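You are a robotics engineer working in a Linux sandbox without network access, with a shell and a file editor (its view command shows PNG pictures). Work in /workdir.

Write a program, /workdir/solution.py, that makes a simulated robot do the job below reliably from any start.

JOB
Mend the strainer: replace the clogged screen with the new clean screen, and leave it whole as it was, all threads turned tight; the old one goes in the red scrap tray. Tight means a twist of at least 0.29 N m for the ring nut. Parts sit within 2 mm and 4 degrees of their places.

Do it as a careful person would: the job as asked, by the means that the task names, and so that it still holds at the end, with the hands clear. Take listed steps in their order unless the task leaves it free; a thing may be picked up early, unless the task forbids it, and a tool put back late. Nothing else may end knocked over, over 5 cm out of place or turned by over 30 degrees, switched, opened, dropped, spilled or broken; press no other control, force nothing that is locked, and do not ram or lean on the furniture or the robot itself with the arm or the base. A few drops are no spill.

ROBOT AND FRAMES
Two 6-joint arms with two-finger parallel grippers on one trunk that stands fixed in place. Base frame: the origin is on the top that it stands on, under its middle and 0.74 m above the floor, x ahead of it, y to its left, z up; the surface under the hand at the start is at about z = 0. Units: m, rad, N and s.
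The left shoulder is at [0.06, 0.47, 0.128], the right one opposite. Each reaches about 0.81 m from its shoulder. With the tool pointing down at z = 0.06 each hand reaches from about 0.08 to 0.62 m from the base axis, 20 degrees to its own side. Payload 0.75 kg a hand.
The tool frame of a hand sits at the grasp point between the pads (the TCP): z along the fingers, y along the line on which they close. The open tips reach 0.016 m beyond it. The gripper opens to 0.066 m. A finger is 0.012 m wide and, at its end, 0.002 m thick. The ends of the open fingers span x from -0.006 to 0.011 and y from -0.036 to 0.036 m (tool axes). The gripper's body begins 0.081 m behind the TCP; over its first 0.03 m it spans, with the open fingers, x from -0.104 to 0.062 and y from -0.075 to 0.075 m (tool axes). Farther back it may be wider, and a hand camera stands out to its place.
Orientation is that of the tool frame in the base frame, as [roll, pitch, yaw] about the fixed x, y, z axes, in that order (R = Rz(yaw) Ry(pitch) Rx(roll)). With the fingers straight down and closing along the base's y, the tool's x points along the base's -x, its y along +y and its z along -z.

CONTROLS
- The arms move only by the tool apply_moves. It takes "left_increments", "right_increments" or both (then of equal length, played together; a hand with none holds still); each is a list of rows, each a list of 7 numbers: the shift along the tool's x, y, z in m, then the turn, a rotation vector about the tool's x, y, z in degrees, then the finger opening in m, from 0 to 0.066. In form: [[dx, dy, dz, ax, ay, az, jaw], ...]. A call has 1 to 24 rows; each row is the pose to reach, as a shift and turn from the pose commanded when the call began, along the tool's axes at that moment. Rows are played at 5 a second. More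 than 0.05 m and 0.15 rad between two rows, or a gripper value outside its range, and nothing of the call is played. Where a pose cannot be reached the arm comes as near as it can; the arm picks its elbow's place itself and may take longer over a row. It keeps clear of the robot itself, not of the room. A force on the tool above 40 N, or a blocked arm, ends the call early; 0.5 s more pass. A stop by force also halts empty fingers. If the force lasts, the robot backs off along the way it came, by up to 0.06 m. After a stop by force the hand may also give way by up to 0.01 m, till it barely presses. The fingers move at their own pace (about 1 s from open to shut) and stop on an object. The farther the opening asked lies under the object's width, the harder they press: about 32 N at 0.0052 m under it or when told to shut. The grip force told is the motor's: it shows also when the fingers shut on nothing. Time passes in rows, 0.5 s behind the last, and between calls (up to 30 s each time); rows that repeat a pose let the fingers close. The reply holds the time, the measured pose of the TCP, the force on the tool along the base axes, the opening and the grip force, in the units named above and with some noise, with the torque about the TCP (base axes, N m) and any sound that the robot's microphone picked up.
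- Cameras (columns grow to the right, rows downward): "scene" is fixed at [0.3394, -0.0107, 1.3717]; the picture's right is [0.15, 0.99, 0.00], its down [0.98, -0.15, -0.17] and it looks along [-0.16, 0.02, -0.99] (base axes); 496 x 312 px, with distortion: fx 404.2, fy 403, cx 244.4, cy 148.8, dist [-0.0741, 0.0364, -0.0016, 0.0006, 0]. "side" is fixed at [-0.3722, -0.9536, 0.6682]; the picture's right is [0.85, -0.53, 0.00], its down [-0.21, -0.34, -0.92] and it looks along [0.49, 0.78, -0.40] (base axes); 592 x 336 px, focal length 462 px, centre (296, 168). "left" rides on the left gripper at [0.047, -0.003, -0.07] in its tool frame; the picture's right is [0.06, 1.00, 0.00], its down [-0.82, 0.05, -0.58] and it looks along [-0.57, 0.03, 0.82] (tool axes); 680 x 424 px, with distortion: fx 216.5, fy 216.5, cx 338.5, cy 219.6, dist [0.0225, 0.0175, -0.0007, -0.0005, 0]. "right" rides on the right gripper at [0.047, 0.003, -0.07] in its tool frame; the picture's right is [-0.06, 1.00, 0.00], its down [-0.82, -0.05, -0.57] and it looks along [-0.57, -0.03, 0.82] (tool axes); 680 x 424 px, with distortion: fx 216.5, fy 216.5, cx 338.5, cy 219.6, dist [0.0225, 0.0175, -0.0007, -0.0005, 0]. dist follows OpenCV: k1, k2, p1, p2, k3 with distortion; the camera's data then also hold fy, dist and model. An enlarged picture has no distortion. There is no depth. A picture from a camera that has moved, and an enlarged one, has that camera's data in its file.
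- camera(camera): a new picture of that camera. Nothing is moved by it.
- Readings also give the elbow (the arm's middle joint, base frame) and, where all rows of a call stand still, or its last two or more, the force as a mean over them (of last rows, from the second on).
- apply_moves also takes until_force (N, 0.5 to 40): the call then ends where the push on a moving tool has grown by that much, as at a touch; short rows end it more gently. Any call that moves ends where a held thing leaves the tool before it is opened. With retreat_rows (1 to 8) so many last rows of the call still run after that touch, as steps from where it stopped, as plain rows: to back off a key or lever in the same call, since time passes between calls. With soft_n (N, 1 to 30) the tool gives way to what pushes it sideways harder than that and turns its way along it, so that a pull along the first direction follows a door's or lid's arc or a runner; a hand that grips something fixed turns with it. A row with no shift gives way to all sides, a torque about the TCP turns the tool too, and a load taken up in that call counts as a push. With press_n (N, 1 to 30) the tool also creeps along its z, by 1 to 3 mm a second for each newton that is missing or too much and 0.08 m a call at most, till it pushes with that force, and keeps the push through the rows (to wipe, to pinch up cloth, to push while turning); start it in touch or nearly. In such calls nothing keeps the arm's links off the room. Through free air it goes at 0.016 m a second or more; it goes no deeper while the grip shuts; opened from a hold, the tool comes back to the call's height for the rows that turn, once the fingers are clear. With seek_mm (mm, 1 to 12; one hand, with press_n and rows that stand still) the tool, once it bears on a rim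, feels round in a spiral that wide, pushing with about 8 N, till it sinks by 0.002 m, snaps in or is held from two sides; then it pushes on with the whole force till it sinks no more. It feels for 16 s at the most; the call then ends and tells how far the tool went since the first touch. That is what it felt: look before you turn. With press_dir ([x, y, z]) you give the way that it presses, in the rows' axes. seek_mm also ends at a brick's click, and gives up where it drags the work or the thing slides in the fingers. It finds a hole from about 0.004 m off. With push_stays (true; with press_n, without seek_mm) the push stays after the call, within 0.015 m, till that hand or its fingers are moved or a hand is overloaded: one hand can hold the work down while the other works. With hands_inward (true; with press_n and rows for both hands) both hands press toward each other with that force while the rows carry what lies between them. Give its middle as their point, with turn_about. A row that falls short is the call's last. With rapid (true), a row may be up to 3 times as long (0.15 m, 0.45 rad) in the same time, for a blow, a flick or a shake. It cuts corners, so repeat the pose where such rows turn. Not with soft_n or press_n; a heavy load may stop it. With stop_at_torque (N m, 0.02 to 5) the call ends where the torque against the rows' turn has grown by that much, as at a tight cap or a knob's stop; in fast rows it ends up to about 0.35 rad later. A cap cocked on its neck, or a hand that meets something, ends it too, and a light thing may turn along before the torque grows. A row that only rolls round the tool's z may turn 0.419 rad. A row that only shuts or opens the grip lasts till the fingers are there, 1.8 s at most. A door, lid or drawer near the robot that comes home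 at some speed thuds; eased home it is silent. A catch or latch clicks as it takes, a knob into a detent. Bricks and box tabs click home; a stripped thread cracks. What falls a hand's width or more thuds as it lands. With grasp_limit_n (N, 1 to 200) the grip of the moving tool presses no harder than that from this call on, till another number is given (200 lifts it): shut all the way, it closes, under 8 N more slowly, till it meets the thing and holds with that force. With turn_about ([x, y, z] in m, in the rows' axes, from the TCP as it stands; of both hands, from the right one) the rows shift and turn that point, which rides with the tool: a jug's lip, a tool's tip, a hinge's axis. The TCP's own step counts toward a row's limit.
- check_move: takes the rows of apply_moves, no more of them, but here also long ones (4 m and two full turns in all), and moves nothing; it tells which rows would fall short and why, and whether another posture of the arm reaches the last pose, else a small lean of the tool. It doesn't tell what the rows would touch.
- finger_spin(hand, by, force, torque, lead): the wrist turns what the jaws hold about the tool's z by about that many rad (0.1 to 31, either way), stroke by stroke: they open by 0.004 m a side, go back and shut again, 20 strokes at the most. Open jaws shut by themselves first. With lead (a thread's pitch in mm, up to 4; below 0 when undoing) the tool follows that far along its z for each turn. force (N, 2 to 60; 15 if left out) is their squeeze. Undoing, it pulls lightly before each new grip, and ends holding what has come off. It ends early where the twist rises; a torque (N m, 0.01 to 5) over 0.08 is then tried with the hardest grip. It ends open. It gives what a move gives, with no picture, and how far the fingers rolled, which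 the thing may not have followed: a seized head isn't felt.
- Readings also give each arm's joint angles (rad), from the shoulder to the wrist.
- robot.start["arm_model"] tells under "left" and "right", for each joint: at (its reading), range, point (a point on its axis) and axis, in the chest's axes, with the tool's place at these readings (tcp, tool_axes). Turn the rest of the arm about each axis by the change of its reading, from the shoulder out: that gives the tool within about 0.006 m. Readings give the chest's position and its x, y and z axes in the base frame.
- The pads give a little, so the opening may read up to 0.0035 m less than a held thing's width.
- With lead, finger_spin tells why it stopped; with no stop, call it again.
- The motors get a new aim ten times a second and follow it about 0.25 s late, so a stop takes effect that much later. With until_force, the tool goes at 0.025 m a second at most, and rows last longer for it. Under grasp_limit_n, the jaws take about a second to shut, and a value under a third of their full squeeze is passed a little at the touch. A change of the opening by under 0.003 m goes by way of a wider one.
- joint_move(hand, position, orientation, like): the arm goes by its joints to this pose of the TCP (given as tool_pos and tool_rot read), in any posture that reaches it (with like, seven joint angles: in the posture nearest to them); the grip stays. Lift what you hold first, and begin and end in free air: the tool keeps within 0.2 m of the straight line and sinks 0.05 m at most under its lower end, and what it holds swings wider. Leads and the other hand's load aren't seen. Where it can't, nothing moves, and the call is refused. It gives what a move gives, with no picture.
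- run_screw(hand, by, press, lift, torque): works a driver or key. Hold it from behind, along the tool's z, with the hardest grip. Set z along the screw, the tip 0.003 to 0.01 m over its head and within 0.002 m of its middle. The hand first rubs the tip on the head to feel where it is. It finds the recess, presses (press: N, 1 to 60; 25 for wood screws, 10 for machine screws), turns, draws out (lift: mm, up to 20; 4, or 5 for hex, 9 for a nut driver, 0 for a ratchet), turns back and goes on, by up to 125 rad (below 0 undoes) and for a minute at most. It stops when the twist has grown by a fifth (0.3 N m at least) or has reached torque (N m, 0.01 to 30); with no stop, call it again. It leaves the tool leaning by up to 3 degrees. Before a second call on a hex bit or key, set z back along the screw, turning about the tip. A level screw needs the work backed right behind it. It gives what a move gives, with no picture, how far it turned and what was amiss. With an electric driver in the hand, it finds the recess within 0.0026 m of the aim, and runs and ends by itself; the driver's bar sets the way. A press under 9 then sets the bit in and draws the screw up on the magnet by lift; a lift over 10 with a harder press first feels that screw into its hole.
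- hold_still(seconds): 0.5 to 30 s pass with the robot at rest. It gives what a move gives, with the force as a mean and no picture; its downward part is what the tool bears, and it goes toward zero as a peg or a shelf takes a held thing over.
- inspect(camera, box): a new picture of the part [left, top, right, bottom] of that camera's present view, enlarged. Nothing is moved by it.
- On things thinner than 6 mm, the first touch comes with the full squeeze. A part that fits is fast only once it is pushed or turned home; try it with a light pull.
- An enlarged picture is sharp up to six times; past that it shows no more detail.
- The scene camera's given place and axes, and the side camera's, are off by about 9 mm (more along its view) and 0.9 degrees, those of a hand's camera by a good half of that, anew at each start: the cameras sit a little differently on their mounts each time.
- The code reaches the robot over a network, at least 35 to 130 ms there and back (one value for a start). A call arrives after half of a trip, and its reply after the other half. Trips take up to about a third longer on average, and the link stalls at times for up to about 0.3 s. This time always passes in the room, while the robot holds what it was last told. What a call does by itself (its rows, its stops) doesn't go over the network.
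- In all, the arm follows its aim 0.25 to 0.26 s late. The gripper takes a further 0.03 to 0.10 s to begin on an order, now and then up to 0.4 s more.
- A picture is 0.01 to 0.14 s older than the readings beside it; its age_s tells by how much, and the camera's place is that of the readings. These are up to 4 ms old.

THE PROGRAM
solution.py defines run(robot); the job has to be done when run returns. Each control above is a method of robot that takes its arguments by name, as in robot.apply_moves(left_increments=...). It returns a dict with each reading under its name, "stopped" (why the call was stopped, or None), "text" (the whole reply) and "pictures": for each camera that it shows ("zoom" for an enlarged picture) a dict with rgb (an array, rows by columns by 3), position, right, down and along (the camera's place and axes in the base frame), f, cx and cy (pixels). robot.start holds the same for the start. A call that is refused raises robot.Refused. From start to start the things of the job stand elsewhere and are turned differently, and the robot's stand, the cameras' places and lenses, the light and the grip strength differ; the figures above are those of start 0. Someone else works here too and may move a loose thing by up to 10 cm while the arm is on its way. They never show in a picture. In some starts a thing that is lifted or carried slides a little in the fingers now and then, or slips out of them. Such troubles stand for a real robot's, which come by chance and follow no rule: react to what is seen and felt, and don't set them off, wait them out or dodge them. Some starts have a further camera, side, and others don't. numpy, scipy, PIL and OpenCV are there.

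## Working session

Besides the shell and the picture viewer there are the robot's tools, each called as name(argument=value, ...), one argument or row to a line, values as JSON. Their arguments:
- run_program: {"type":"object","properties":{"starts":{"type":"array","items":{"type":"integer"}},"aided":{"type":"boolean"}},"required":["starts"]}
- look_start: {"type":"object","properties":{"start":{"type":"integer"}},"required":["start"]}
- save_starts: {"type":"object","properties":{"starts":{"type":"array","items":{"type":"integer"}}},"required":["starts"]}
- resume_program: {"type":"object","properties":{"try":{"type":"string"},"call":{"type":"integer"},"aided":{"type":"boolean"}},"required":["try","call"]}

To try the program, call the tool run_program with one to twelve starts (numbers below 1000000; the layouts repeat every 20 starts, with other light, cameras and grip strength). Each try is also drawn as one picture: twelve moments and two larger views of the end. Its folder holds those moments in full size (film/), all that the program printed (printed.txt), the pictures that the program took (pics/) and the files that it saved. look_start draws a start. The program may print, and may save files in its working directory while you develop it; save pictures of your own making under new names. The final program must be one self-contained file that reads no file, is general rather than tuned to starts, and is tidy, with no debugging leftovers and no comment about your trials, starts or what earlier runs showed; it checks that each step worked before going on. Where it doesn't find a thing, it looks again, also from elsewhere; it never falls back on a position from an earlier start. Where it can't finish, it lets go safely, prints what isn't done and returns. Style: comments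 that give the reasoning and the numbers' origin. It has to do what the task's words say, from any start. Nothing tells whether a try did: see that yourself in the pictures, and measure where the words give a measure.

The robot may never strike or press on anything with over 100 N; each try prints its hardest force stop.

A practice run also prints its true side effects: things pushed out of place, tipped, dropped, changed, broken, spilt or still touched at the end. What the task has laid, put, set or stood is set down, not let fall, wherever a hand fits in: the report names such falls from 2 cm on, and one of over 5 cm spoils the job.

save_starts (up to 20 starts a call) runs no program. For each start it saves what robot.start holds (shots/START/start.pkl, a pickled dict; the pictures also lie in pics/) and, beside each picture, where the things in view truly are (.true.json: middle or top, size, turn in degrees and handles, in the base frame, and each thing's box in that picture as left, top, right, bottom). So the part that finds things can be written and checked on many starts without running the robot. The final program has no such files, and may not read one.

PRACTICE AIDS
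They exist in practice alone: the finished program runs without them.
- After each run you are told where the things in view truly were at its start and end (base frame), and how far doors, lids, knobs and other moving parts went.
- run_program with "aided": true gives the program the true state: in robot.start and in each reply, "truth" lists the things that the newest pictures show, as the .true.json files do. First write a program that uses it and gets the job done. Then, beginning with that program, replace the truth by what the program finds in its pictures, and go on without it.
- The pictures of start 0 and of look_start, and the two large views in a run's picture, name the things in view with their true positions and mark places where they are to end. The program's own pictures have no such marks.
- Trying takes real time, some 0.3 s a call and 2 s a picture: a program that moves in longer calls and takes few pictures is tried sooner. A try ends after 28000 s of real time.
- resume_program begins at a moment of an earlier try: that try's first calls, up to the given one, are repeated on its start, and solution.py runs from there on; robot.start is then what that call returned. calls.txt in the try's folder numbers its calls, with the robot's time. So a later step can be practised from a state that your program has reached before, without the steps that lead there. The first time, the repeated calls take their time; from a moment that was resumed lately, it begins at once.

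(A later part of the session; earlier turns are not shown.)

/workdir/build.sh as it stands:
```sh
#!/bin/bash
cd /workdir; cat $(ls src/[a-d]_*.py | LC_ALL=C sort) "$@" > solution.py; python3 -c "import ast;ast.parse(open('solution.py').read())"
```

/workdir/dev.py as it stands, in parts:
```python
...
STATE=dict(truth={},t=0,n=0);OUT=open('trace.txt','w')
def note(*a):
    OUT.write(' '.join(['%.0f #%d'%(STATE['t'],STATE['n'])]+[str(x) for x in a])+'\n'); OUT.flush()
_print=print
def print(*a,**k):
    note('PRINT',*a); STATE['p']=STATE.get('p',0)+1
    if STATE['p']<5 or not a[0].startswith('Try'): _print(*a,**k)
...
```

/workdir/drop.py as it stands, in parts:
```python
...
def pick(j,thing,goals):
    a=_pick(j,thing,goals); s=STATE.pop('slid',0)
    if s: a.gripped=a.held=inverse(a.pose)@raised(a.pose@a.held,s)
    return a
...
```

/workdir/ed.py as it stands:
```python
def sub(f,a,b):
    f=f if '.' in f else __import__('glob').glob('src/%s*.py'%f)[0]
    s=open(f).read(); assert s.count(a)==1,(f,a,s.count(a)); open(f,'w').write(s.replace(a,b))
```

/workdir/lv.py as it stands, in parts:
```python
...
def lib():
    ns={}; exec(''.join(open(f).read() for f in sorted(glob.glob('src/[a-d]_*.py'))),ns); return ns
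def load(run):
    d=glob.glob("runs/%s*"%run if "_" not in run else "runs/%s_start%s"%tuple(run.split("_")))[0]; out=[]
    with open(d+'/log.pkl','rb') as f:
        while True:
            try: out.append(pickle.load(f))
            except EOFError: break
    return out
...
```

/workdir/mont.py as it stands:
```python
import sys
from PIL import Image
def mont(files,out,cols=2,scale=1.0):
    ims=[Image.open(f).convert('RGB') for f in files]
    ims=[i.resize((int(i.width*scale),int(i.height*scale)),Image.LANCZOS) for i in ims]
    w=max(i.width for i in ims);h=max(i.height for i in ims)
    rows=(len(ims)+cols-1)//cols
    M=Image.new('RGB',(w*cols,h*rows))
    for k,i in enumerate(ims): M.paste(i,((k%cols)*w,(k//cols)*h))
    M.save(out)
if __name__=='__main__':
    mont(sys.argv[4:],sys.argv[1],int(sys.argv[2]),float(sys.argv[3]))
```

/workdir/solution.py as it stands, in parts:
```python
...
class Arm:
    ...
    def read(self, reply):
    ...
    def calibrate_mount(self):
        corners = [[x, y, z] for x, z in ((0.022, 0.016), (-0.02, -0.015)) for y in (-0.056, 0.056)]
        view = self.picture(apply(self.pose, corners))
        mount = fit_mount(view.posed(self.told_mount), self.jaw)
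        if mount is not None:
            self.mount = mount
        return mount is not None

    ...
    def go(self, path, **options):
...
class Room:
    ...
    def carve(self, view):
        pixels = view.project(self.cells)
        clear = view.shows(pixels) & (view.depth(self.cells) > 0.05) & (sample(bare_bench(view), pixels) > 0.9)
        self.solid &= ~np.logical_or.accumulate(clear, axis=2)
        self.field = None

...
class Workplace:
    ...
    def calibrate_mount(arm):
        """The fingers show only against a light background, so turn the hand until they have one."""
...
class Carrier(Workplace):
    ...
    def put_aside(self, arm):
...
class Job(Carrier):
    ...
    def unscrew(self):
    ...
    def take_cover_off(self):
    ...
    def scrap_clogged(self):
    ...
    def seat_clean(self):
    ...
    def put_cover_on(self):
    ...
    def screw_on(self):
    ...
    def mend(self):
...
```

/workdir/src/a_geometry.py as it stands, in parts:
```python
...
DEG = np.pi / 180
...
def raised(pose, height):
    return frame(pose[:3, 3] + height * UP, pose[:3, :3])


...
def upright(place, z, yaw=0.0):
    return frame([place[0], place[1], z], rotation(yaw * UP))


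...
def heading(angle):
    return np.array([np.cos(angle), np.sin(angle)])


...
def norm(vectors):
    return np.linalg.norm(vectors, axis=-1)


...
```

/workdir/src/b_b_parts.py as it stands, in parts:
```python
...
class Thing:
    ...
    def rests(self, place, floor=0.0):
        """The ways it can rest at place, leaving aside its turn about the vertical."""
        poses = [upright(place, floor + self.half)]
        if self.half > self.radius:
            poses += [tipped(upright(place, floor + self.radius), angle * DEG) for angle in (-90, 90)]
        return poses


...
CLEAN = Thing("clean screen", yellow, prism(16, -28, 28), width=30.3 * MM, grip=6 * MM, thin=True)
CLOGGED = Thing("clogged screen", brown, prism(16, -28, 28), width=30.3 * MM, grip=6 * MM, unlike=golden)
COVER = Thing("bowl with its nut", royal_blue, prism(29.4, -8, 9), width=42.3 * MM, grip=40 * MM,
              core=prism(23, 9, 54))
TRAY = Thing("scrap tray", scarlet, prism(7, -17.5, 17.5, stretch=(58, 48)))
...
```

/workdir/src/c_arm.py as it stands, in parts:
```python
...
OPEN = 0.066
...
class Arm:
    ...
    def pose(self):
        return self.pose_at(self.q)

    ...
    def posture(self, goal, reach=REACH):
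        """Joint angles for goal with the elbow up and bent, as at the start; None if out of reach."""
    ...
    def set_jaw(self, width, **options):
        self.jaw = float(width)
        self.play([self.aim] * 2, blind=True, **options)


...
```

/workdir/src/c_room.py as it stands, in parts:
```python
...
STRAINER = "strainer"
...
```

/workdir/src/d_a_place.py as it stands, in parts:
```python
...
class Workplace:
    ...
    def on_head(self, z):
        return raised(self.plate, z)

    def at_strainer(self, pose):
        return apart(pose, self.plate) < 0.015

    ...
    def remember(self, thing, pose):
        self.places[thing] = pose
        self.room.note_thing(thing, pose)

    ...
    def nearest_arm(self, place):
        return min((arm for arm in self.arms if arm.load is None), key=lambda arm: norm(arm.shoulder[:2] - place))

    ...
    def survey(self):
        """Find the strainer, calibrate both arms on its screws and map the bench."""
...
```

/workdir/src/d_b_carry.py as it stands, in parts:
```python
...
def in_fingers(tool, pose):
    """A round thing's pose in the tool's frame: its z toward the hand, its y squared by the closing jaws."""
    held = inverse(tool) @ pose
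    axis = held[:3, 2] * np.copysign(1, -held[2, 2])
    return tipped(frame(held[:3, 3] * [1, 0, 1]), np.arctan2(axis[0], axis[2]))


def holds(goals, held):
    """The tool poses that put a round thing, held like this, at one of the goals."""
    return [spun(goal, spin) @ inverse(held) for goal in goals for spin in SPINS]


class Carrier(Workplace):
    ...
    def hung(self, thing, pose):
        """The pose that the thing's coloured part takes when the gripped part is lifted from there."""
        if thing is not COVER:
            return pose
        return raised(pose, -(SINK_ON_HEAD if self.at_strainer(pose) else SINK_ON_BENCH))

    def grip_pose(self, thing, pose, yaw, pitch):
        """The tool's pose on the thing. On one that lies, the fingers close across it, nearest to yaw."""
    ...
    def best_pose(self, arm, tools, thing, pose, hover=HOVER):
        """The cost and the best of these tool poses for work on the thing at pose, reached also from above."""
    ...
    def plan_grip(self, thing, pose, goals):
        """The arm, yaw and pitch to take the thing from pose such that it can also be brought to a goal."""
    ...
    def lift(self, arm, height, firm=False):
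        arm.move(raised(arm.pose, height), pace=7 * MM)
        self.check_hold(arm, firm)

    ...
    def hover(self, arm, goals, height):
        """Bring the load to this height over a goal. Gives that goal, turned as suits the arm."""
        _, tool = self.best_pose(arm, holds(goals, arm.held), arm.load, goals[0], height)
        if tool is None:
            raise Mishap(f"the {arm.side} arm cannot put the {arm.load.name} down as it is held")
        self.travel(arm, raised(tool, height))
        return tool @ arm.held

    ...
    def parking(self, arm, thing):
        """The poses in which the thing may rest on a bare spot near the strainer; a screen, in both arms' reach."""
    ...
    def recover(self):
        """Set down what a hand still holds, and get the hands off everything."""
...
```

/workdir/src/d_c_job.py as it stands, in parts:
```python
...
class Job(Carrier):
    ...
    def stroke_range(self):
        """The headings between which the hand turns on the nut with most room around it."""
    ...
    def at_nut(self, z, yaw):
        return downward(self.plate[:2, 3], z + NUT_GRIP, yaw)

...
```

```bash
cd /workdir && cat > t20.py <<'EOF'
"""t20.py SEED N: planner on synthetic layouts"""
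import lv,glob,sys,pickle,numpy as np,time
S=lv.lib(); globals().update(S)
rng=np.random.default_rng(int(sys.argv[1]))
class R: start=pickle.load(open('shots/0/start.pkl','rb'))
def layout():
    while True:
        p=np.array([rng.choice([.1,.15,.2,.25,.3]),rng.choice([-.02,.03,.08,.13],p=[.1,.4,.4,.1])])
        t=p+[.15,-.29] if rng.random()<.5 else np.array([rng.uniform(.1,.4),rng.uniform(-.25,-.07)]); ty=rng.uniform(-180,-90)*DEG
        c=np.array([rng.uniform(.03,.36),rng.uniform(-.24,.2)])
        lf=p+[rng.uniform(.155,.31),rng.uniform(-.04,.1)]; ly=rng.uniform(-15,10)*DEG
        def inleaf(x,m): 
            u=(x-lf)@heading(ly); v=(x-lf)@heading(ly+np.pi/2); return (u>-.085-m)&(u<.1+m)&(abs(v)<.21+m)
        if norm(t-p)<.15 or norm(c-t)<.115 or (abs(c-p)<[.075,.105]).all() or inleaf(c,.045) or inleaf(t,.08) or norm(c-[-.03,0])<.11 or norm(c-p)>.29: continue
        return p,t,ty,c,lf,ly,inleaf
bad=0
for n in range(int(sys.argv[2])):
    p,t,ty,c,lf,ly,inleaf=layout()
    j=Job(R); xy=j.room.cells[...,:2]; j.room.solid&=inleaf(xy,.005)|(norm(xy-[-.03,0])<.05)|(xy[...,0]>p[0]+.3)
    j.plate=upright(p,0); j.turner=j.nearest_arm(p)
    j.room.note(STRAINER,j.plate,[([0,0,0],0.03,0.047)]+[([0,y,0],0.04,0.036) for y in(-0.045,0,0.045)])
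    j.remember(TRAY,upright(t,.0175,ty)); j.remember(CLEAN,upright(c,.028)); j.remember(CLOGGED,j.on_head(.066)); j.remember(COVER,j.on_head(.055))
    out=[]; worst=0
    def plan(t,goals):
        global worst
        p=j.hung(t,j.places[t])
        try: arm,yaw,pitch=j.plan_grip(t,p,goals)
        except Failed as e: out.append('FAIL '+str(e)); worst=999; return
        g=j.grip_pose(t,p,yaw,pitch); a,b=j.best_pose(arm,[g],t,p)[0],j.best_pose(arm,holds(goals,in_fingers(g,p)),t,goals[0])[0]
        out.append('%s %s p%.0f %.1f+%.1f'%(t.name[:5],arm.side[0],pitch/DEG,a,b)); worst=max(worst,a+b)
        j.remember(t,goals[0])
    lo,hi=j.stroke_range(); ok=all(j.turner.posture(raised(j.at_nut(.046,y),h)) is not None for y in(lo,hi) for h in(0,.08))
    pk=j.parking(j.turner,COVER)
    plan(COVER,pk); plan(CLOGGED,CLOGGED.rests(j.places[TRAY][:3,3],.004)); plan(CLEAN,[j.on_head(.066)]); plan(COVER,[j.on_head(.046)])
    if worst>18 or not ok: bad+=1; print(p,'tray',t.round(2),'clean',c.round(2),'leaf',lf.round(2),'park',pk[0][:2,3].round(2),j.turner.side[0],'nut',ok,' | '.join(out),flush=True)
print('bad',bad)
EOF
(timeout 560 python3 t20.py 1 60 > /tmp/o1 2>&1 &  timeout 560 python3 t20.py 2 60 > /tmp/o2 2>&1; wait); cat /tmp/o1 /tmp/o2
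```

```text
[0.3  0.13] tray [ 0.39 -0.21] clean [0.16 0.03] leaf [0.49 0.1 ] park [0.17 0.19] l nut True bowl  l p0 0.0+0.0 | clogg r p40 11.2+11.1 | clean l p0 0.0+0.0 | bowl  l p0 0.0+0.0
[0.3  0.13] tray [ 0.38 -0.11] clean [ 0.1  -0.07] leaf [0.59 0.14] park [0.17 0.19] l nut True bowl  l p0 0.0+0.0 | clogg l p40 11.1+11.2 | clean l p10 0.8+0.7 | bowl  l p0 0.0+0.0
bad 2
[0.3  0.13] tray [ 0.45 -0.16] clean [ 0.26 -0.08] leaf [0.5  0.22] park [0.17 0.19] l nut True bowl  l p0 0.0+0.0 | clogg r p40 11.2+11.1 | clean l p15 1.7+1.6 | bowl  l p0 0.0+0.0
[0.3  0.13] tray [ 0.23 -0.19] clean [ 0.29 -0.02] leaf [0.59 0.16] park [0.17 0.19] l nut True bowl  l p0 0.0+0.0 | clogg l p40 11.1+11.2 | clean l p10 0.7+0.7 | bowl  l p0 0.0+0.0
[0.3  0.13] tray [ 0.45 -0.16] clean [0.13 0.17] leaf [0.48 0.2 ] park [0.28 0.31] l nut True bowl  l p0 0.0+0.1 | clogg r p40 11.2+11.2 | clean l p0 0.0+0.0 | bowl  l p0 0.1+0.0
[0.3  0.13] tray [ 0.45 -0.16] clean [ 0.2  -0.14] leaf [0.47 0.22] park [0.17 0.19] l nut True bowl  l p0 4.9+0.0 | clogg r p-40 11.8+11.1 | clean l p25 4.5+6.5 | bowl  l p0 0.0+4.9
bad 4
```

```bash
cd /workdir && cat > /tmp/e.py <<'EOF'
from ed import sub
sub('d_c','''    def unscrew(self):
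''','''    def unscrew(self):
        """Undo the nut stroke by stroke, rising with its thread, and look after each that it sits square."""
''')
sub('d_c','''    def take_cover_off(self):
''','''    def take_cover_off(self):
        """Undo the nut and stand the bowl, with the nut on it, on the bench."""
''')
sub('d_c','''    def scrap_clogged(self):
''','''    def scrap_clogged(self):
        """Set the clogged screen down in the middle of the tray, which may have been moved meanwhile."""
''')
sub('d_c','''    def seat_clean(self):
''','''    def seat_clean(self):
        """Stand the clean screen on the head's spigot, unless it is already there."""
''')
sub('d_c','''    def put_cover_on(self):
''','''    def put_cover_on(self):
        """Lower the bowl over the clean screen, which has to be in its place before and after."""
''')
sub('d_c','''    def screw_on(self):
''','''    def screw_on(self):
        """Run the nut down and tighten it. A twist that rises while it still stands high is a jam."""
''')
sub('d_c','''        for _ in range(16):
''','''        for _ in range(16):     # twice the strokes that the thread takes
''')
sub('d_c','''    def mend(self):
''','''    def mend(self):
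        """Do step after step; after a mishap, free the hands and go on from what is then seen."""
''')
sub('d_b','''    def put_aside(self, arm):
''','''    def put_aside(self, arm):
        """Set the load down on the bench; if that fails, the next go takes another spot."""
''')
sub('c_arm','''    def go(self, path, **options):
''','''    def go(self, path, **options):
        """Like play, for a path that should meet nothing: a stop is a mishap, and its goal is not tried again."""
''')
sub('c_arm','''    def calibrate_mount(self):
''','''    def calibrate_mount(self):
        """Find where the camera truly sits on the hand. Gives whether the fingers showed clearly enough."""
''')
sub('c_room','''    def carve(self, view):
''','''    def carve(self, view):
        """Clear the cells through which this picture shows bare bench, and all above them."""
''')
EOF
python3 /tmp/e.py; ./build.sh; awk 'length>120' solution.py; python3 - <<'EOF'
import ast,re,collections
src=open('/workdir/solution.py').read(); t=ast.parse(src)
words=collections.Counter(re.findall(r'[A-Za-z_]\w*',re.sub(r'#.*','',src)))
for n in ast.walk(t):
    names=[]
    if isinstance(n,(ast.FunctionDef,ast.ClassDef)): names=[n.name]
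    if isinstance(n,ast.Name) and isinstance(n.ctx,ast.Store): names=[n.id]
    if isinstance(n,ast.Attribute) and isinstance(n.ctx,ast.Store): names=[n.attr]
    if isinstance(n,ast.alias): names=[n.name]
    for x in names:
        if words[x]<2: print('unused',x)
for f in ast.walk(t):
    if isinstance(f,ast.FunctionDef):
        st={n.id for n in ast.walk(f) if isinstance(n,ast.Name) and isinstance(n.ctx,ast.Store)}|{a.arg for a in f.args.args}
        ld={n.id for n in ast.walk(f) if isinstance(n,ast.Name) and isinstance(n.ctx,ast.Load)}
        if st-ld-{'_','self'}: print(f.name,st-ld-{'_','self'})
EOF
grep -n -i "trial\|start \|starts\|run \|runs\|open(\|pickle\|truth" solution.py | cut -c1-160; wc -l solution.py
```

```text
unused numpy
335:        run = pixels[:, -1] - pixels[:, 0]
391:    """A mask of the bench: the smooth, colourless area that runs on from the robot's foot."""
613:        start = robot.start
1472:# the 0.29 asked for; the fingers slip on the nut at about 0.9. A free nut runs at under 0.1.
1685:        """Run the nut down and tighten it. A twist that rises while it still stands high is a jam."""
1706:        raise Mishap("the ring nut does not run down its thread")
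1760 solution.py
```

```bash
cd /workdir && cp solution.py /tmp/final1.py && md5sum solution.py
```

```text
4628383c281acbe3d8a946c5728a5f93  solution.py
```

run_program(
  starts=[2000,2001,2002,2006,2013,2017,2018,2019,2005,2014],
)

```text
start 2000: the program ran to its end; ended at 658 s after 357 calls; force stops 0; side effects: none; picture: runs/035_start2000/film.png
truly, at the start (base frame, m): clean screen middle [0.196, -0.054, 0.028], turned -141.0 degrees; strainer bowl middle [0.2, 0.08, 0.071], turned -90.0 degrees; ring nut middle [0.2, 0.08, 0.046], turned -90.0 degrees; clogged screen middle [0.2, 0.08, 0.066], turned -90.0 degrees; red scrap tray top [0.35, -0.21, 0.004], turned -93.0 degrees; leaflet middle [0.398, 0.099, 0.133], turned -89.0 degrees; scrap tray middle [0.35, -0.21, 0.018], turned -93.0 degrees; descaler tub middle [0.585, -0.165, 0.048], turned -99.0 degrees; spring tub middle [0.51, -0.37, 0.03], turned -106.0 degrees; sealant bottle middle [0.445, 0.44, 0.051], turned -77.0 degrees; gaskets carton middle [0.605, -0.29, 0.025], turned -93.0 degrees; washer tub middle [0.495, -0.46, 0.022], turned -109.0 degrees
truly, at the end (base frame, m): clean screen middle [0.2, 0.08, 0.066], turned -22.0 degrees; strainer bowl middle [0.2, 0.08, 0.071], turned 89.0 degrees; ring nut middle [0.2, 0.08, 0.046], turned -46.0 degrees; clogged screen middle [0.349, -0.211, 0.032], turned -15.0 degrees; red scrap tray top [0.35, -0.21, 0.004], turned -93.0 degrees; scrap tray middle [0.35, -0.21, 0.018], turned -93.0 degrees; leaflet middle [0.398, 0.099, 0.133], turned -89.0 degrees; sealant bottle middle [0.445, 0.44, 0.051], turned -77.0 degrees; spring tub middle [0.51, -0.37, 0.03], turned -106.0 degrees; o-ring tub middle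 [0.44, 0.525, 0.028], turned -74.0 degrees; washer tub middle [0.495, -0.46, 0.022], turned -109.0 degrees
Done: the clean screen is in, the nut is tight (0.72 N m read), the old screen is scrapped.

start 2001: the program ran to its end; ended at 674 s after 365 calls; force stops 0; side effects: none; picture: runs/035_start2001/film.png
truly, at the start (base frame, m): clean screen middle [0.11, -0.044, 0.028], turned 11.0 degrees; strainer bowl middle [0.2, 0.08, 0.071], turned -90.0 degrees; ring nut middle [0.2, 0.08, 0.046], turned -90.0 degrees; clogged screen middle [0.2, 0.08, 0.066], turned -90.0 degrees; red scrap tray top [0.141, -0.176, 0.004], turned -98.0 degrees; leaflet middle [0.395, 0.039, 0.133], turned -81.0 degrees; scrap tray middle [0.141, -0.176, 0.018], turned -98.0 degrees; descaler tub middle [0.585, -0.165, 0.048], turned -99.0 degrees; sealant bottle middle [0.445, 0.44, 0.051], turned -77.0 degrees; spring tub middle [0.51, -0.37, 0.03], turned -106.0 degrees
truly, at the end (base frame, m): clean screen middle [0.2, 0.08, 0.066], turned -138.0 degrees; strainer bowl middle [0.2, 0.08, 0.071], turned 87.0 degrees; ring nut middle [0.2, 0.08, 0.046], turned -55.0 degrees; clogged screen middle [0.142, -0.174, 0.032], turned -165.0 degrees; red scrap tray top [0.141, -0.176, 0.004], turned -98.0 degrees; scrap tray middle [0.141, -0.176, 0.018], turned -98.0 degrees; sealant bottle middle [0.445, 0.44, 0.051], turned -77.0 degrees; leaflet middle [0.395, 0.039, 0.133], turned -81.0 degrees; spring tub middle [0.51, -0.37, 0.03], turned -106.0 degrees; o-ring tub middle [0.44, 0.525, 0.028], turned -74.0 degrees; washer tub middle [0.495, -0.46, 0.022], turned -109.0 degrees
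Done: the clean screen is in, the nut is tight (0.61 N m read), the old screen is scrapped.

start 2002: the program ran to its end; ended at 684 s after 385 calls; force stops 0; side effects: none; picture: runs/035_start2002/film.png
truly, at the start (base frame, m): clean screen middle [0.103, 0.044, 0.028], turned -46.0 degrees; strainer bowl middle [0.2, 0.08, 0.071], turned -90.0 degrees; ring nut middle [0.2, 0.08, 0.046], turned -90.0 degrees; clogged screen middle [0.2, 0.08, 0.066], turned -90.0 degrees; red scrap tray top [0.35, -0.21, 0.004], turned -93.0 degrees; leaflet middle [0.476, 0.137, 0.133], turned -86.0 degrees; scrap tray middle [0.35, -0.21, 0.018], turned -93.0 degrees; descaler tub middle [0.585, -0.165, 0.048], turned -99.0 degrees; spring tub middle [0.51, -0.37, 0.03], turned -106.0 degrees; gaskets carton middle [0.605, -0.29, 0.025], turned -93.0 degrees; sealant bottle middle [0.445, 0.44, 0.051], turned -77.0 degrees; oil bottle middle [0.57, 0.395, 0.061], turned -79.0 degrees
truly, at the end (base frame, m): clean screen middle [0.2, 0.08, 0.066], turned -1.0 degrees; strainer bowl middle [0.2, 0.08, 0.071], turned -91.0 degrees; ring nut middle [0.2, 0.08, 0.046], turned 170.0 degrees; clogged screen middle [0.351, -0.21, 0.032], turned -84.0 degrees; red scrap tray top [0.35, -0.21, 0.004], turned -93.0 degrees; scrap tray middle [0.35, -0.21, 0.018], turned -93.0 degrees; sealant bottle middle [0.445, 0.44, 0.051], turned -77.0 degrees; leaflet middle [0.476, 0.137, 0.133], turned -86.0 degrees; spring tub middle [0.51, -0.37, 0.03], turned -106.0 degrees; o-ring tub middle [0.44, 0.525, 0.028], turned -74.0 degrees; washer tub middle [0.495, -0.46, 0.022], turned -109.0 degrees
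Trying again: the clean screen is no longer where it was.
Done: the clean screen is in, the nut is tight (0.70 N m read), the old screen is scrapped.

start 2006: the program ran to its end; ended at 680 s after 404 calls; force stops 0; side effects: none; picture: runs/035_start2006/film.png
truly, at the start (base frame, m): clean screen middle [0.278, -0.011, 0.028], turned 174.0 degrees; strainer bowl middle [0.2, 0.08, 0.071], turned -90.0 degrees; ring nut middle [0.2, 0.08, 0.046], turned -90.0 degrees; clogged screen middle [0.2, 0.08, 0.066], turned -90.0 degrees; red scrap tray top [0.35, -0.21, 0.004], turned -93.0 degrees; leaflet middle [0.477, 0.121, 0.133], turned -105.0 degrees; scrap tray middle [0.35, -0.21, 0.018], turned -93.0 degrees; sealant bottle middle [0.445, 0.44, 0.051], turned -77.0 degrees; descaler tub middle [0.585, -0.165, 0.048], turned -99.0 degrees; oil bottle middle [0.57, 0.395, 0.061], turned -79.0 degrees; spring tub middle [0.51, -0.37, 0.03], turned -106.0 degrees
truly, at the end (base frame, m): clean screen middle [0.2, 0.08, 0.066], turned -1.0 degrees; strainer bowl middle [0.2, 0.079, 0.071], turned -90.0 degrees; ring nut middle [0.2, 0.08, 0.046], turned 138.0 degrees; clogged screen middle [0.353, -0.213, 0.032], turned -60.0 degrees; red scrap tray top [0.35, -0.21, 0.004], turned -93.0 degrees; scrap tray middle [0.35, -0.21, 0.018], turned -93.0 degrees; sealant bottle middle [0.445, 0.44, 0.051], turned -77.0 degrees; leaflet middle [0.477, 0.121, 0.133], turned -105.0 degrees; spring tub middle [0.51, -0.37, 0.03], turned -106.0 degrees; o-ring tub middle [0.44, 0.525, 0.028], turned -74.0 degrees; washer tub middle [0.495, -0.46, 0.022], turned -109.0 degrees
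Done: the clean screen is in, the nut is tight (0.62 N m read), the old screen is scrapped.

start 2013: the program ran to its end; ended at 670 s after 362 calls; force stops 0; side effects: none; picture: runs/035_start2013/film.png
truly, at the start (base frame, m): clean screen middle [0.136, -0.089, 0.028], turned -123.0 degrees; strainer bowl middle [0.15, 0.03, 0.071], turned -90.0 degrees; ring nut middle [0.15, 0.03, 0.046], turned -90.0 degrees; clogged screen middle [0.15, 0.03, 0.066], turned -90.0 degrees; red scrap tray top [0.155, -0.212, 0.004], turned -103.0 degrees; o-ring tub middle [0.39, 0.475, 0.028], turned -74.0 degrees; sealant bottle middle [0.395, 0.39, 0.051], turned -77.0 degrees; returns carton middle [0.525, 0.5, 0.05], turned -93.0 degrees; spring tub middle [0.46, -0.42, 0.03], turned -106.0 degrees; grease tin middle [0.38, 0.57, 0.024], turned -71.0 degrees; oil bottle middle [0.52, 0.345, 0.061], turned -79.0 degrees; gaskets carton middle [0.555, -0.34, 0.025], turned -93.0 degrees; descaler tub middle [0.535, -0.215, 0.048], turned -99.0 degrees; washer tub middle [0.445, -0.51, 0.022], turned -109.0 degrees; hose tails carton middle [0.55, -0.49, 0.03], turned -86.0 degrees; scrap tray middle [0.155, -0.212, 0.018], turned -103.0 degrees
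truly, at the end (base frame, m): clean screen middle [0.15, 0.03, 0.066], turned 178.0 degrees; strainer bowl middle [0.15, 0.03, 0.071], turned -92.0 degrees; ring nut middle [0.15, 0.03, 0.046], turned 170.0 degrees; clogged screen middle [0.158, -0.211, 0.032], turned -90.0 degrees; red scrap tray top [0.155, -0.212, 0.004], turned -103.0 degrees; scrap tray middle [0.155, -0.212, 0.018], turned -103.0 degrees; sealant bottle middle [0.395, 0.39, 0.051], turned -77.0 degrees; leaflet middle [0.371, 0.096, 0.133], turned -93.0 degrees; o-ring tub middle [0.39, 0.475, 0.028], turned -74.0 degrees; spring tub middle [0.46, -0.42, 0.03], turned -106.0 degrees; oil bottle middle [0.52, 0.345, 0.061], turned -79.0 degrees; grease tin middle [0.38, 0.57, 0.024], turned -71.0 degrees; washer tub middle [0.445, -0.51, 0.022], turned -109.0 degrees; descaler tub middle [0.535, -0.215, 0.048], turned -99.0 degrees; returns carton middle [0.525, 0.5, 0.05], turned -93.0 degrees; gaskets carton middle [0.555, -0.34, 0.025], turned -93.0 degrees
Done: the clean screen is in, the nut is tight (0.64 N m read), the old screen is scrapped.

start 2017: the program ran to its end; ended at 742 s after 438 calls; force stops 0; side effects: none; picture: runs/035_start2017/film.png
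truly, at the start (base frame, m): clean screen middle [0.214, 0.049, 0.028], turned -105.0 degrees; strainer bowl middle [0.3, 0.08, 0.071], turned -90.0 degrees; ring nut middle [0.3, 0.08, 0.046], turned -90.0 degrees; clogged screen middle [0.3, 0.08, 0.066], turned -90.0 degrees; red scrap tray top [0.356, -0.083, 0.004], turned 58.0 degrees; scrap tray middle [0.356, -0.083, 0.018], turned 58.0 degrees; leaflet middle [0.571, 0.12, 0.133], turned -91.0 degrees; sealant bottle middle [0.545, 0.44, 0.051], turned -77.0 degrees
truly, at the end (base frame, m): clean screen middle [0.3, 0.079, 0.066], turned 89.0 degrees; strainer bowl middle [0.3, 0.08, 0.071], turned -92.0 degrees; ring nut middle [0.3, 0.08, 0.046], turned 153.0 degrees; clogged screen middle [0.356, -0.079, 0.032], turned -90.0 degrees; red scrap tray top [0.356, -0.083, 0.004], turned 58.0 degrees; scrap tray middle [0.356, -0.083, 0.018], turned 58.0 degrees
Trying again: the left arm cannot put the clogged screen down as it is held.
Done: the clean screen is in, the nut is tight (0.61 N m read), the old screen is scrapped.

start 2018: the program ran to its end; ended at 726 s after 397 calls; force stops 0; side effects: none; picture: runs/035_start2018/film.png
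truly, at the start (base frame, m): clean screen middle [0.208, -0.108, 0.028], turned 136.0 degrees; strainer bowl middle [0.3, 0.08, 0.071], turned -90.0 degrees; ring nut middle [0.3, 0.08, 0.046], turned -90.0 degrees; clogged screen middle [0.3, 0.08, 0.066], turned -90.0 degrees; red scrap tray top [0.322, -0.131, 0.004], turned 178.0 degrees; scrap tray middle [0.322, -0.131, 0.018], turned 178.0 degrees; leaflet middle [0.524, 0.175, 0.133], turned -89.0 degrees; descaler tub middle [0.685, -0.165, 0.048], turned -99.0 degrees; spring tub middle [0.61, -0.37, 0.03], turned -106.0 degrees; sealant bottle middle [0.545, 0.44, 0.051], turned -77.0 degrees
truly, at the end (base frame, m): clean screen middle [0.3, 0.079, 0.066], turned -29.0 degrees; strainer bowl middle [0.3, 0.08, 0.071], turned 88.0 degrees; ring nut middle [0.3, 0.08, 0.046], turned -22.0 degrees; clogged screen middle [0.323, -0.129, 0.032], turned 165.0 degrees; red scrap tray top [0.322, -0.131, 0.004], turned 178.0 degrees; scrap tray middle [0.322, -0.131, 0.018], turned 178.0 degrees; leaflet middle [0.524, 0.175, 0.133], turned -89.0 degrees
Trying again: the clean screen is no longer where it was.
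Trying again: the clean screen has moved.
Done: the clean screen is in, the nut is tight (0.63 N m read), the old screen is scrapped.

start 2019: the program ran to its end; ended at 682 s after 387 calls; force stops 0; side effects: none; picture: runs/035_start2019/film.png
truly, at the start (base frame, m): clean screen middle [0.21, -0.177, 0.028], turned -130.0 degrees; strainer bowl middle [0.3, 0.08, 0.071], turned -90.0 degrees; ring nut middle [0.3, 0.08, 0.046], turned -90.0 degrees; clogged screen middle [0.3, 0.08, 0.066], turned -90.0 degrees; red scrap tray top [0.45, -0.21, 0.004], turned -93.0 degrees; scrap tray middle [0.45, -0.21, 0.018], turned -93.0 degrees; leaflet middle [0.594, 0.127, 0.133], turned -91.0 degrees; spring tub middle [0.61, -0.37, 0.03], turned -106.0 degrees; descaler tub middle [0.685, -0.165, 0.048], turned -99.0 degrees; sealant bottle middle [0.545, 0.44, 0.051], turned -77.0 degrees
truly, at the end (base frame, m): clean screen middle [0.3, 0.08, 0.066], turned 110.0 degrees; strainer bowl middle [0.3, 0.08, 0.071], turned 90.0 degrees; ring nut middle [0.3, 0.08, 0.046], turned -10.0 degrees; clogged screen middle [0.45, -0.21, 0.032], turned 119.0 degrees; red scrap tray top [0.45, -0.21, 0.004], turned -93.0 degrees; scrap tray middle [0.45, -0.21, 0.018], turned -93.0 degrees
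Done: the clean screen is in, the nut is tight (0.63 N m read), the old screen is scrapped.

start 2005: the program ran to its end; ended at 686 s after 376 calls; force stops 0; side effects: none; picture: runs/035_start2005/film.png
truly, at the start (base frame, m): clean screen middle [0.117, -0.081, 0.028], turned -134.0 degrees; strainer bowl middle [0.2, 0.03, 0.071], turned -90.0 degrees; ring nut middle [0.2, 0.03, 0.046], turned -90.0 degrees; clogged screen middle [0.2, 0.03, 0.066], turned -90.0 degrees; red scrap tray top [0.35, -0.26, 0.004], turned -93.0 degrees; leaflet middle [0.355, 0.079, 0.133], turned -88.0 degrees; scrap tray middle [0.35, -0.26, 0.018], turned -93.0 degrees; descaler tub middle [0.585, -0.215, 0.048], turned -99.0 degrees; spring tub middle [0.51, -0.42, 0.03], turned -106.0 degrees; gaskets carton middle [0.605, -0.34, 0.025], turned -93.0 degrees; washer tub middle [0.495, -0.51, 0.022], turned -109.0 degrees
truly, at the end (base frame, m): clean screen middle [0.2, 0.03, 0.066], turned 59.0 degrees; strainer bowl middle [0.2, 0.03, 0.071], turned -92.0 degrees; ring nut middle [0.2, 0.03, 0.046], turned 166.0 degrees; clogged screen middle [0.35, -0.26, 0.032], turned 30.0 degrees; red scrap tray top [0.35, -0.26, 0.004], turned -93.0 degrees; scrap tray middle [0.35, -0.26, 0.018], turned -93.0 degrees; leaflet middle [0.355, 0.079, 0.133], turned -88.0 degrees; sealant bottle middle [0.445, 0.39, 0.051], turned -77.0 degrees; o-ring tub middle [0.44, 0.475, 0.028], turned -74.0 degrees; spring tub middle [0.51, -0.42, 0.03], turned -106.0 degrees; grease tin middle [0.43, 0.57, 0.024], turned -71.0 degrees
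Done: the clean screen is in, the nut is tight (0.61 N m read), the old screen is scrapped.

start 2014: the program ran to its end; ended at 731 s after 393 calls; force stops 0; side effects: none; picture: runs/035_start2014/film.png
truly, at the start (base frame, m): clean screen middle [0.072, 0.088, 0.028], turned 154.0 degrees; strainer bowl middle [0.2, 0.08, 0.071], turned -90.0 degrees; ring nut middle [0.2, 0.08, 0.046], turned -90.0 degrees; clogged screen middle [0.2, 0.08, 0.066], turned -90.0 degrees; red scrap tray top [0.35, -0.21, 0.004], turned -93.0 degrees; leaflet middle [0.379, 0.16, 0.133], turned -98.0 degrees; scrap tray middle [0.35, -0.21, 0.018], turned -93.0 degrees; descaler tub middle [0.585, -0.165, 0.048], turned -99.0 degrees; sealant bottle middle [0.445, 0.44, 0.051], turned -77.0 degrees; spring tub middle [0.51, -0.37, 0.03], turned -106.0 degrees; gaskets carton middle [0.605, -0.29, 0.025], turned -93.0 degrees; oil bottle middle [0.57, 0.395, 0.061], turned -79.0 degrees; o-ring tub middle [0.44, 0.525, 0.028], turned -74.0 degrees; washer tub middle [0.495, -0.46, 0.022], turned -109.0 degrees
truly, at the end (base frame, m): clean screen middle [0.2, 0.08, 0.066], turned -86.0 degrees; strainer bowl middle [0.2, 0.08, 0.071], turned 78.0 degrees; ring nut middle [0.2, 0.08, 0.046], turned -65.0 degrees; clogged screen middle [0.351, -0.21, 0.032], turned -180.0 degrees; red scrap tray top [0.35, -0.21, 0.004], turned -93.0 degrees; leaflet middle [0.379, 0.16, 0.133], turned -98.0 degrees; scrap tray middle [0.35, -0.21, 0.018], turned -93.0 degrees; sealant bottle middle [0.445, 0.44, 0.051], turned -77.0 degrees; spring tub middle [0.51, -0.37, 0.03], turned -106.0 degrees; o-ring tub middle [0.44, 0.525, 0.028], turned -74.0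 degrees; washer tub middle [0.495, -0.46, 0.022], turned -109.0 degrees
Trying again: the left arm was stopped: stopped in row 12 (left hand): the held thing left the tool; the commanded pose is now the measured one.
Done: the clean screen is in, the nut is tight (0.60 N m read), the old screen is scrapped.
```

View /workdir/runs/035_start2014/film.png

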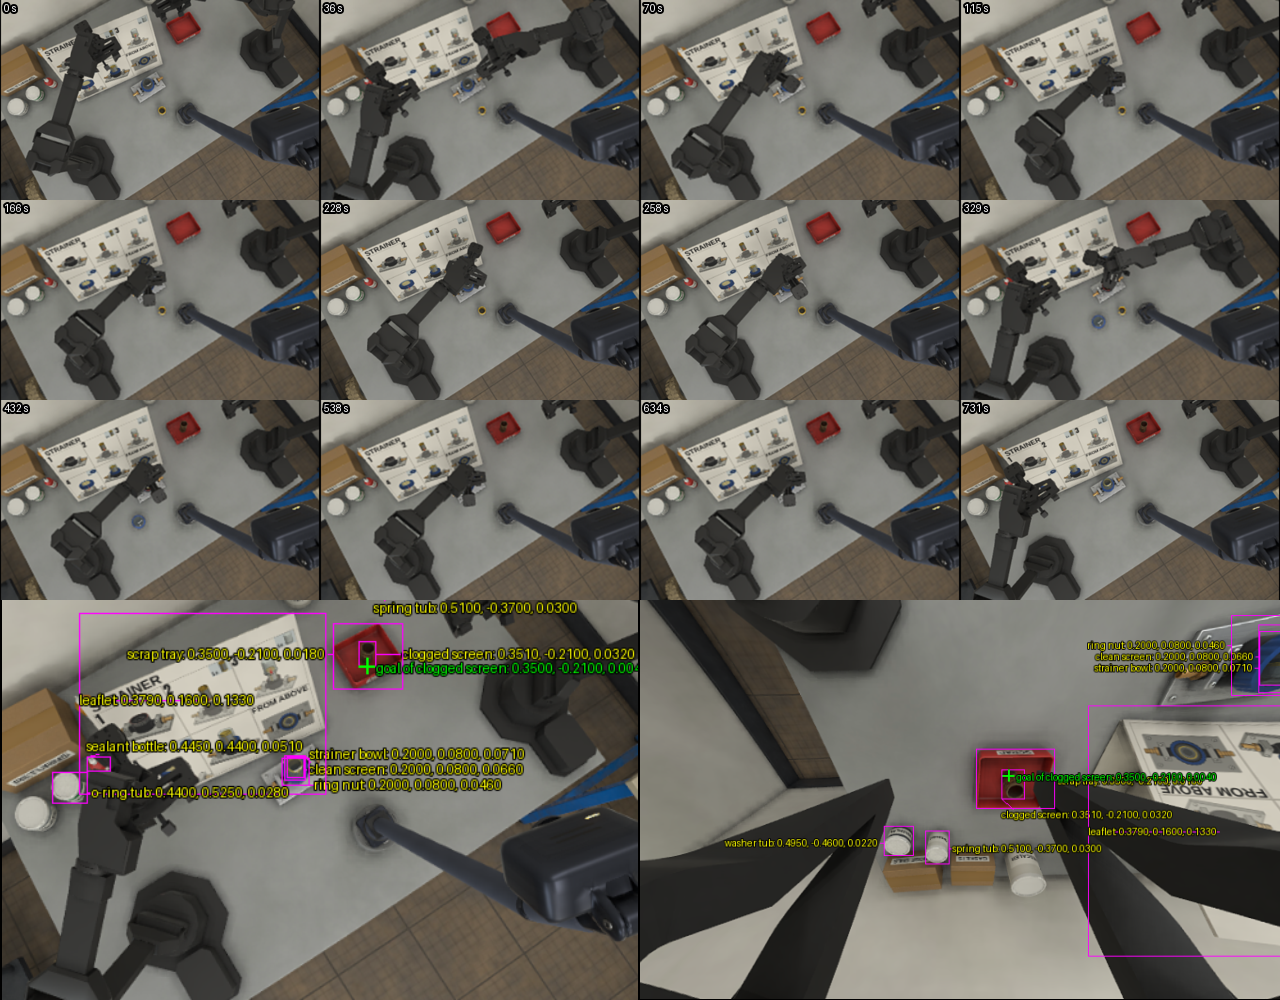

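```bash
cd /workdir; cp /tmp/final1.py final1.py; grep -n -i -B3 -A8 "left the tool\|held thing" runs/035_start2014/calls.txt | cut -c1-220 | head -40; grep -l "held thing left" runs/0*/trace.txt | while read f; do grep -L FORCED $f; done
```

```text
runs/017_start13/trace.txt
runs/034_start1014/trace.txt
```

```bash
cd /workdir && head -3 runs/035_start2014/calls.txt | cut -c1-200; awk '$0 ~ /./' runs/035_start2014/calls.txt | sed -n 132,156p | cut -c1-200; ls runs/035_start2014/pics | sed -n 1,400p | tr '\n' ' ' | cut -c1-1500; grep -v "lag \|settle" runs/017_start13/trace.txt | grep -B4 -A3 "held thing left" | cut -c1-150 | head -12; for r in 025_start34 017_start14 021_start*; do grep -H "travel left" runs/$r/trace.txt | sed -n 3,3p | cut -c1-130; done
```

```text
1 2.5 s apply_moves
2 2.6 s camera
3 2.9 s inspect
132 243.7 s apply_moves
133 243.8 s inspect
134 245.9 s apply_moves
135 247.8 s apply_moves
136 250.7 s apply_moves
137 251.8 s hold_still
138 253.0 s apply_moves
139 255.7 s apply_moves
140 256.8 s hold_still
141 258.1 s apply_moves
142 258.2 s camera
143 261.2 s apply_moves
144 261.3 s inspect
145 261.7 s camera
146 262.1 s inspect
147 262.5 s camera
148 262.7 s inspect
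149 266.6 s apply_moves
150 266.7 s inspect
151 268.8 s apply_moves
152 270.1 s apply_moves
153 270.2 s inspect
154 272.1 s apply_moves
155 273.4 s apply_moves
156 273.5 s inspect
000_left.json 000_left.png 000_right.json 000_right.png 000_scene.json 000_scene.png 000_side.json 000_side.png 002_left.json 002_left.png 003_zoom.json 003_zoom.png 006_right.json 006_right.png 007_zoom.json 007_zoom.png 008_scene.json 008_scene.png 009_zoom.json 009_zoom.png 010_zoom.json 010_zoom.png 012_zoom.json 012_zoom.png 015_left.json 015_left.png 016_zoom.json 016_zoom.png 018_left.json 018_left.png 019_zoom.json 019_zoom.png 022_left.json 022_left.png 023_zoom.json 023_zoom.png 025_left.json 025_left.png 026_zoom.json 026_zoom.png 032_right.json 032_right.png 033_zoom.json 033_zoom.png 035_right.json 035_right.png 036_zoom.json 036_zoom.png 039_right.json 039_right.png 040_zoom.json 040_zoom.png 041_zoom.json 041_zoom.png 042_zoom.json 042_zoom.png 043_zoom.json 043_zoom.png 044_zoom.json 044_zoom.png 045_zoom.json 045_zoom.png 047_right.json 047_right.png 049_zoom.json 049_zoom.png 051_right.json 051_right.png 052_zoom.json 052_zoom.png 056_zoom.json 056_zoom.png 057_scene.json 057_scene.png 058_zoom.json 058_zoom.png 059_scene.json 059_scene.png 060_zoom.json 060_zoom.png 067_zoom.json 067_zoom.png 070_zoom.json 070_zoom.png 078_zoom.json 078_zoom.png 087_zoom.json 087_zoom.png 096_zoom.json 096_zoom.png 105_zoom.json 105_zoom.png 113_zoom.json 113_zoom.png 124_zoom.json 124_zoom.png 131_zoom.json 131_zoom.png 138_zoom.json 138_zoom.png 145_zoom.json 145_zoom.png 148_scene.json 148_scene.png 149_zoom.json 149_zoom.png 150_scene.json 150_scene.png 151_zoom.json 15
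244 #128 [39] track bowl wi d [-0.1 -0.   0.1] [0.  0.1 0. ] at [154.2  36.1  55.3] bad 0.06 true [150.  30.  55.] 0
250 #133    sight 7 [-0.1  0.3  0.1] [-0.  0.  0.] 
250 #133 [40] track bowl wi d [-0.  -0.  -0.2] [-0.   0.1  0.9] at [154.2  36.1  55.1] bad 0.06 true [150.  30.  55.] 0
257 #138 jaw left [155.3  35.9  86.7] yaw -165 pitch 0 w 42.1 32.6
262 #140 STOP stopped in row 12 (left hand): the held thing left the tool; the commanded pose is now the measured one
262 #140 PRINT Trying again: the left arm was stopped: stopped in row 12 (left hand): the held thing left the tool; the commanded pose is now the meas
262 #140 == recover
266 #143 jaw left [153.6  37.4 157.2] yaw -165 pitch 1 w 65.8 0.0
269 #146 [41] cand bowl wi [] true [150.  30.  55.] 0
runs/025_start34/trace.txt:266 #137 travel left [ 83.8 196.7  69.1] yaw -180 pitch 1 miss [-2.1  0.8 -0.1]
runs/017_start14/trace.txt:311 #213 travel left [ 83.9 185.   69. ] yaw -0 pitch 1 miss [ 0.4 -0.7 -5.6]
runs/021_start12/trace.txt:243 #127 travel left [210.6 208.4  69.5] yaw -150 pitch 0 miss [-1.   1.4 -3.7]
```

```bash
cd /workdir && ls runs/035_start2014/pics | grep png | awk -F_ '$1>=138 && $1<=175' | tr '\n' ' '; cd runs/035_start2014/pics; python3 /workdir/mont.py /workdir/v/m.png 3 0.6 $(ls *.png | awk -F_ '$1>=145 && $1<=172' | grep zoom | head -9)
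```

```text
138_zoom.png 145_zoom.png 148_scene.png 149_zoom.png 150_scene.png 151_zoom.png 154_zoom.png 156_zoom.png 160_zoom.png 170_scene.png 172_zoom.png 173_scene.png 174_zoom.png 175_scene.png 
```

View /workdir/v/m.png

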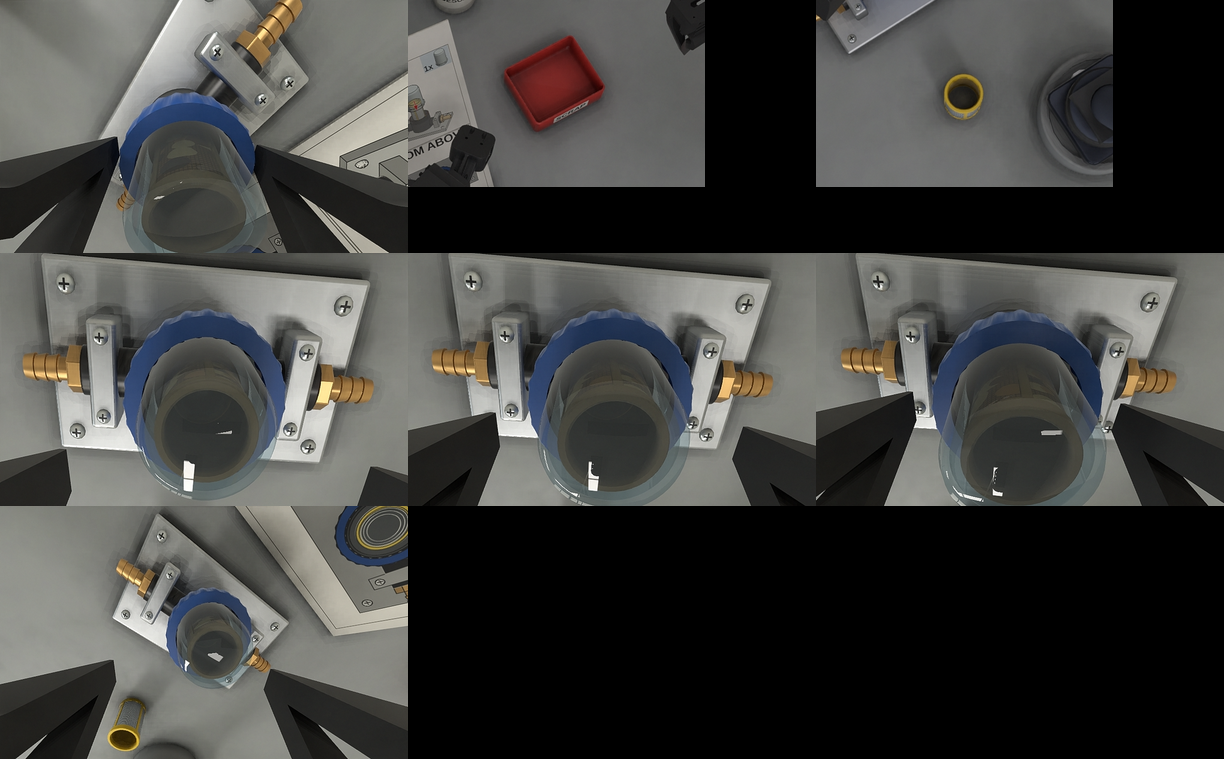

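```bash
cd /workdir && cat > plan.py <<'EOF'
import random
class _P(dict):
    def get(s,k,d): return dict(take_cover_off=('travel',(k*0.37)%0.7+0.1))
PLAN=_P()
def _report(j,tag):
    j.robot.hold_still(seconds=1); j.robot.camera(camera='scene'); T=dict(STATE['truth']); j.robot.camera(camera='left'); T.update(STATE['truth'])
    f=lambda n:(np.round(np.array(T[n]['centre'])*1000).astype(int).tolist(),T[n].get('tilt')) if n in T else None
    _print(tag,'tcp',(j.turner.pose[:3,3]*1000).round(),'bowl',f('strainer bowl'),'nut',f('ring nut'))
    return T
def mend(j):
    j.survey()
    try: j.take_cover_off()
    except Mishap as m: pass
    for k in range(4):
        T=_report(j,'drop%d'%k)
        if 'strainer bowl' not in T or T['strainer bowl'].get('tilt',0)>10 or T['ring nut'].get('tilt',0)>10 or k==3: return
        j.recover(); goals=j.parking(j.turner,COVER); a=j.pick(COVER,goals); j.lift(a,0.07 if j.at_strainer(a.pose) else 0.03)
        j.hover(a,goals,0.115 if k%2==0 else 0.07); a.set_jaw(OPEN); a.load=None
Job.mend=mend
_r2=run
def run(robot):
    Job.withdraw0=Job.withdraw; _r2(robot)
EOF
./build.sh dev.py drop.py plan.py
```

```text
(no output)
```

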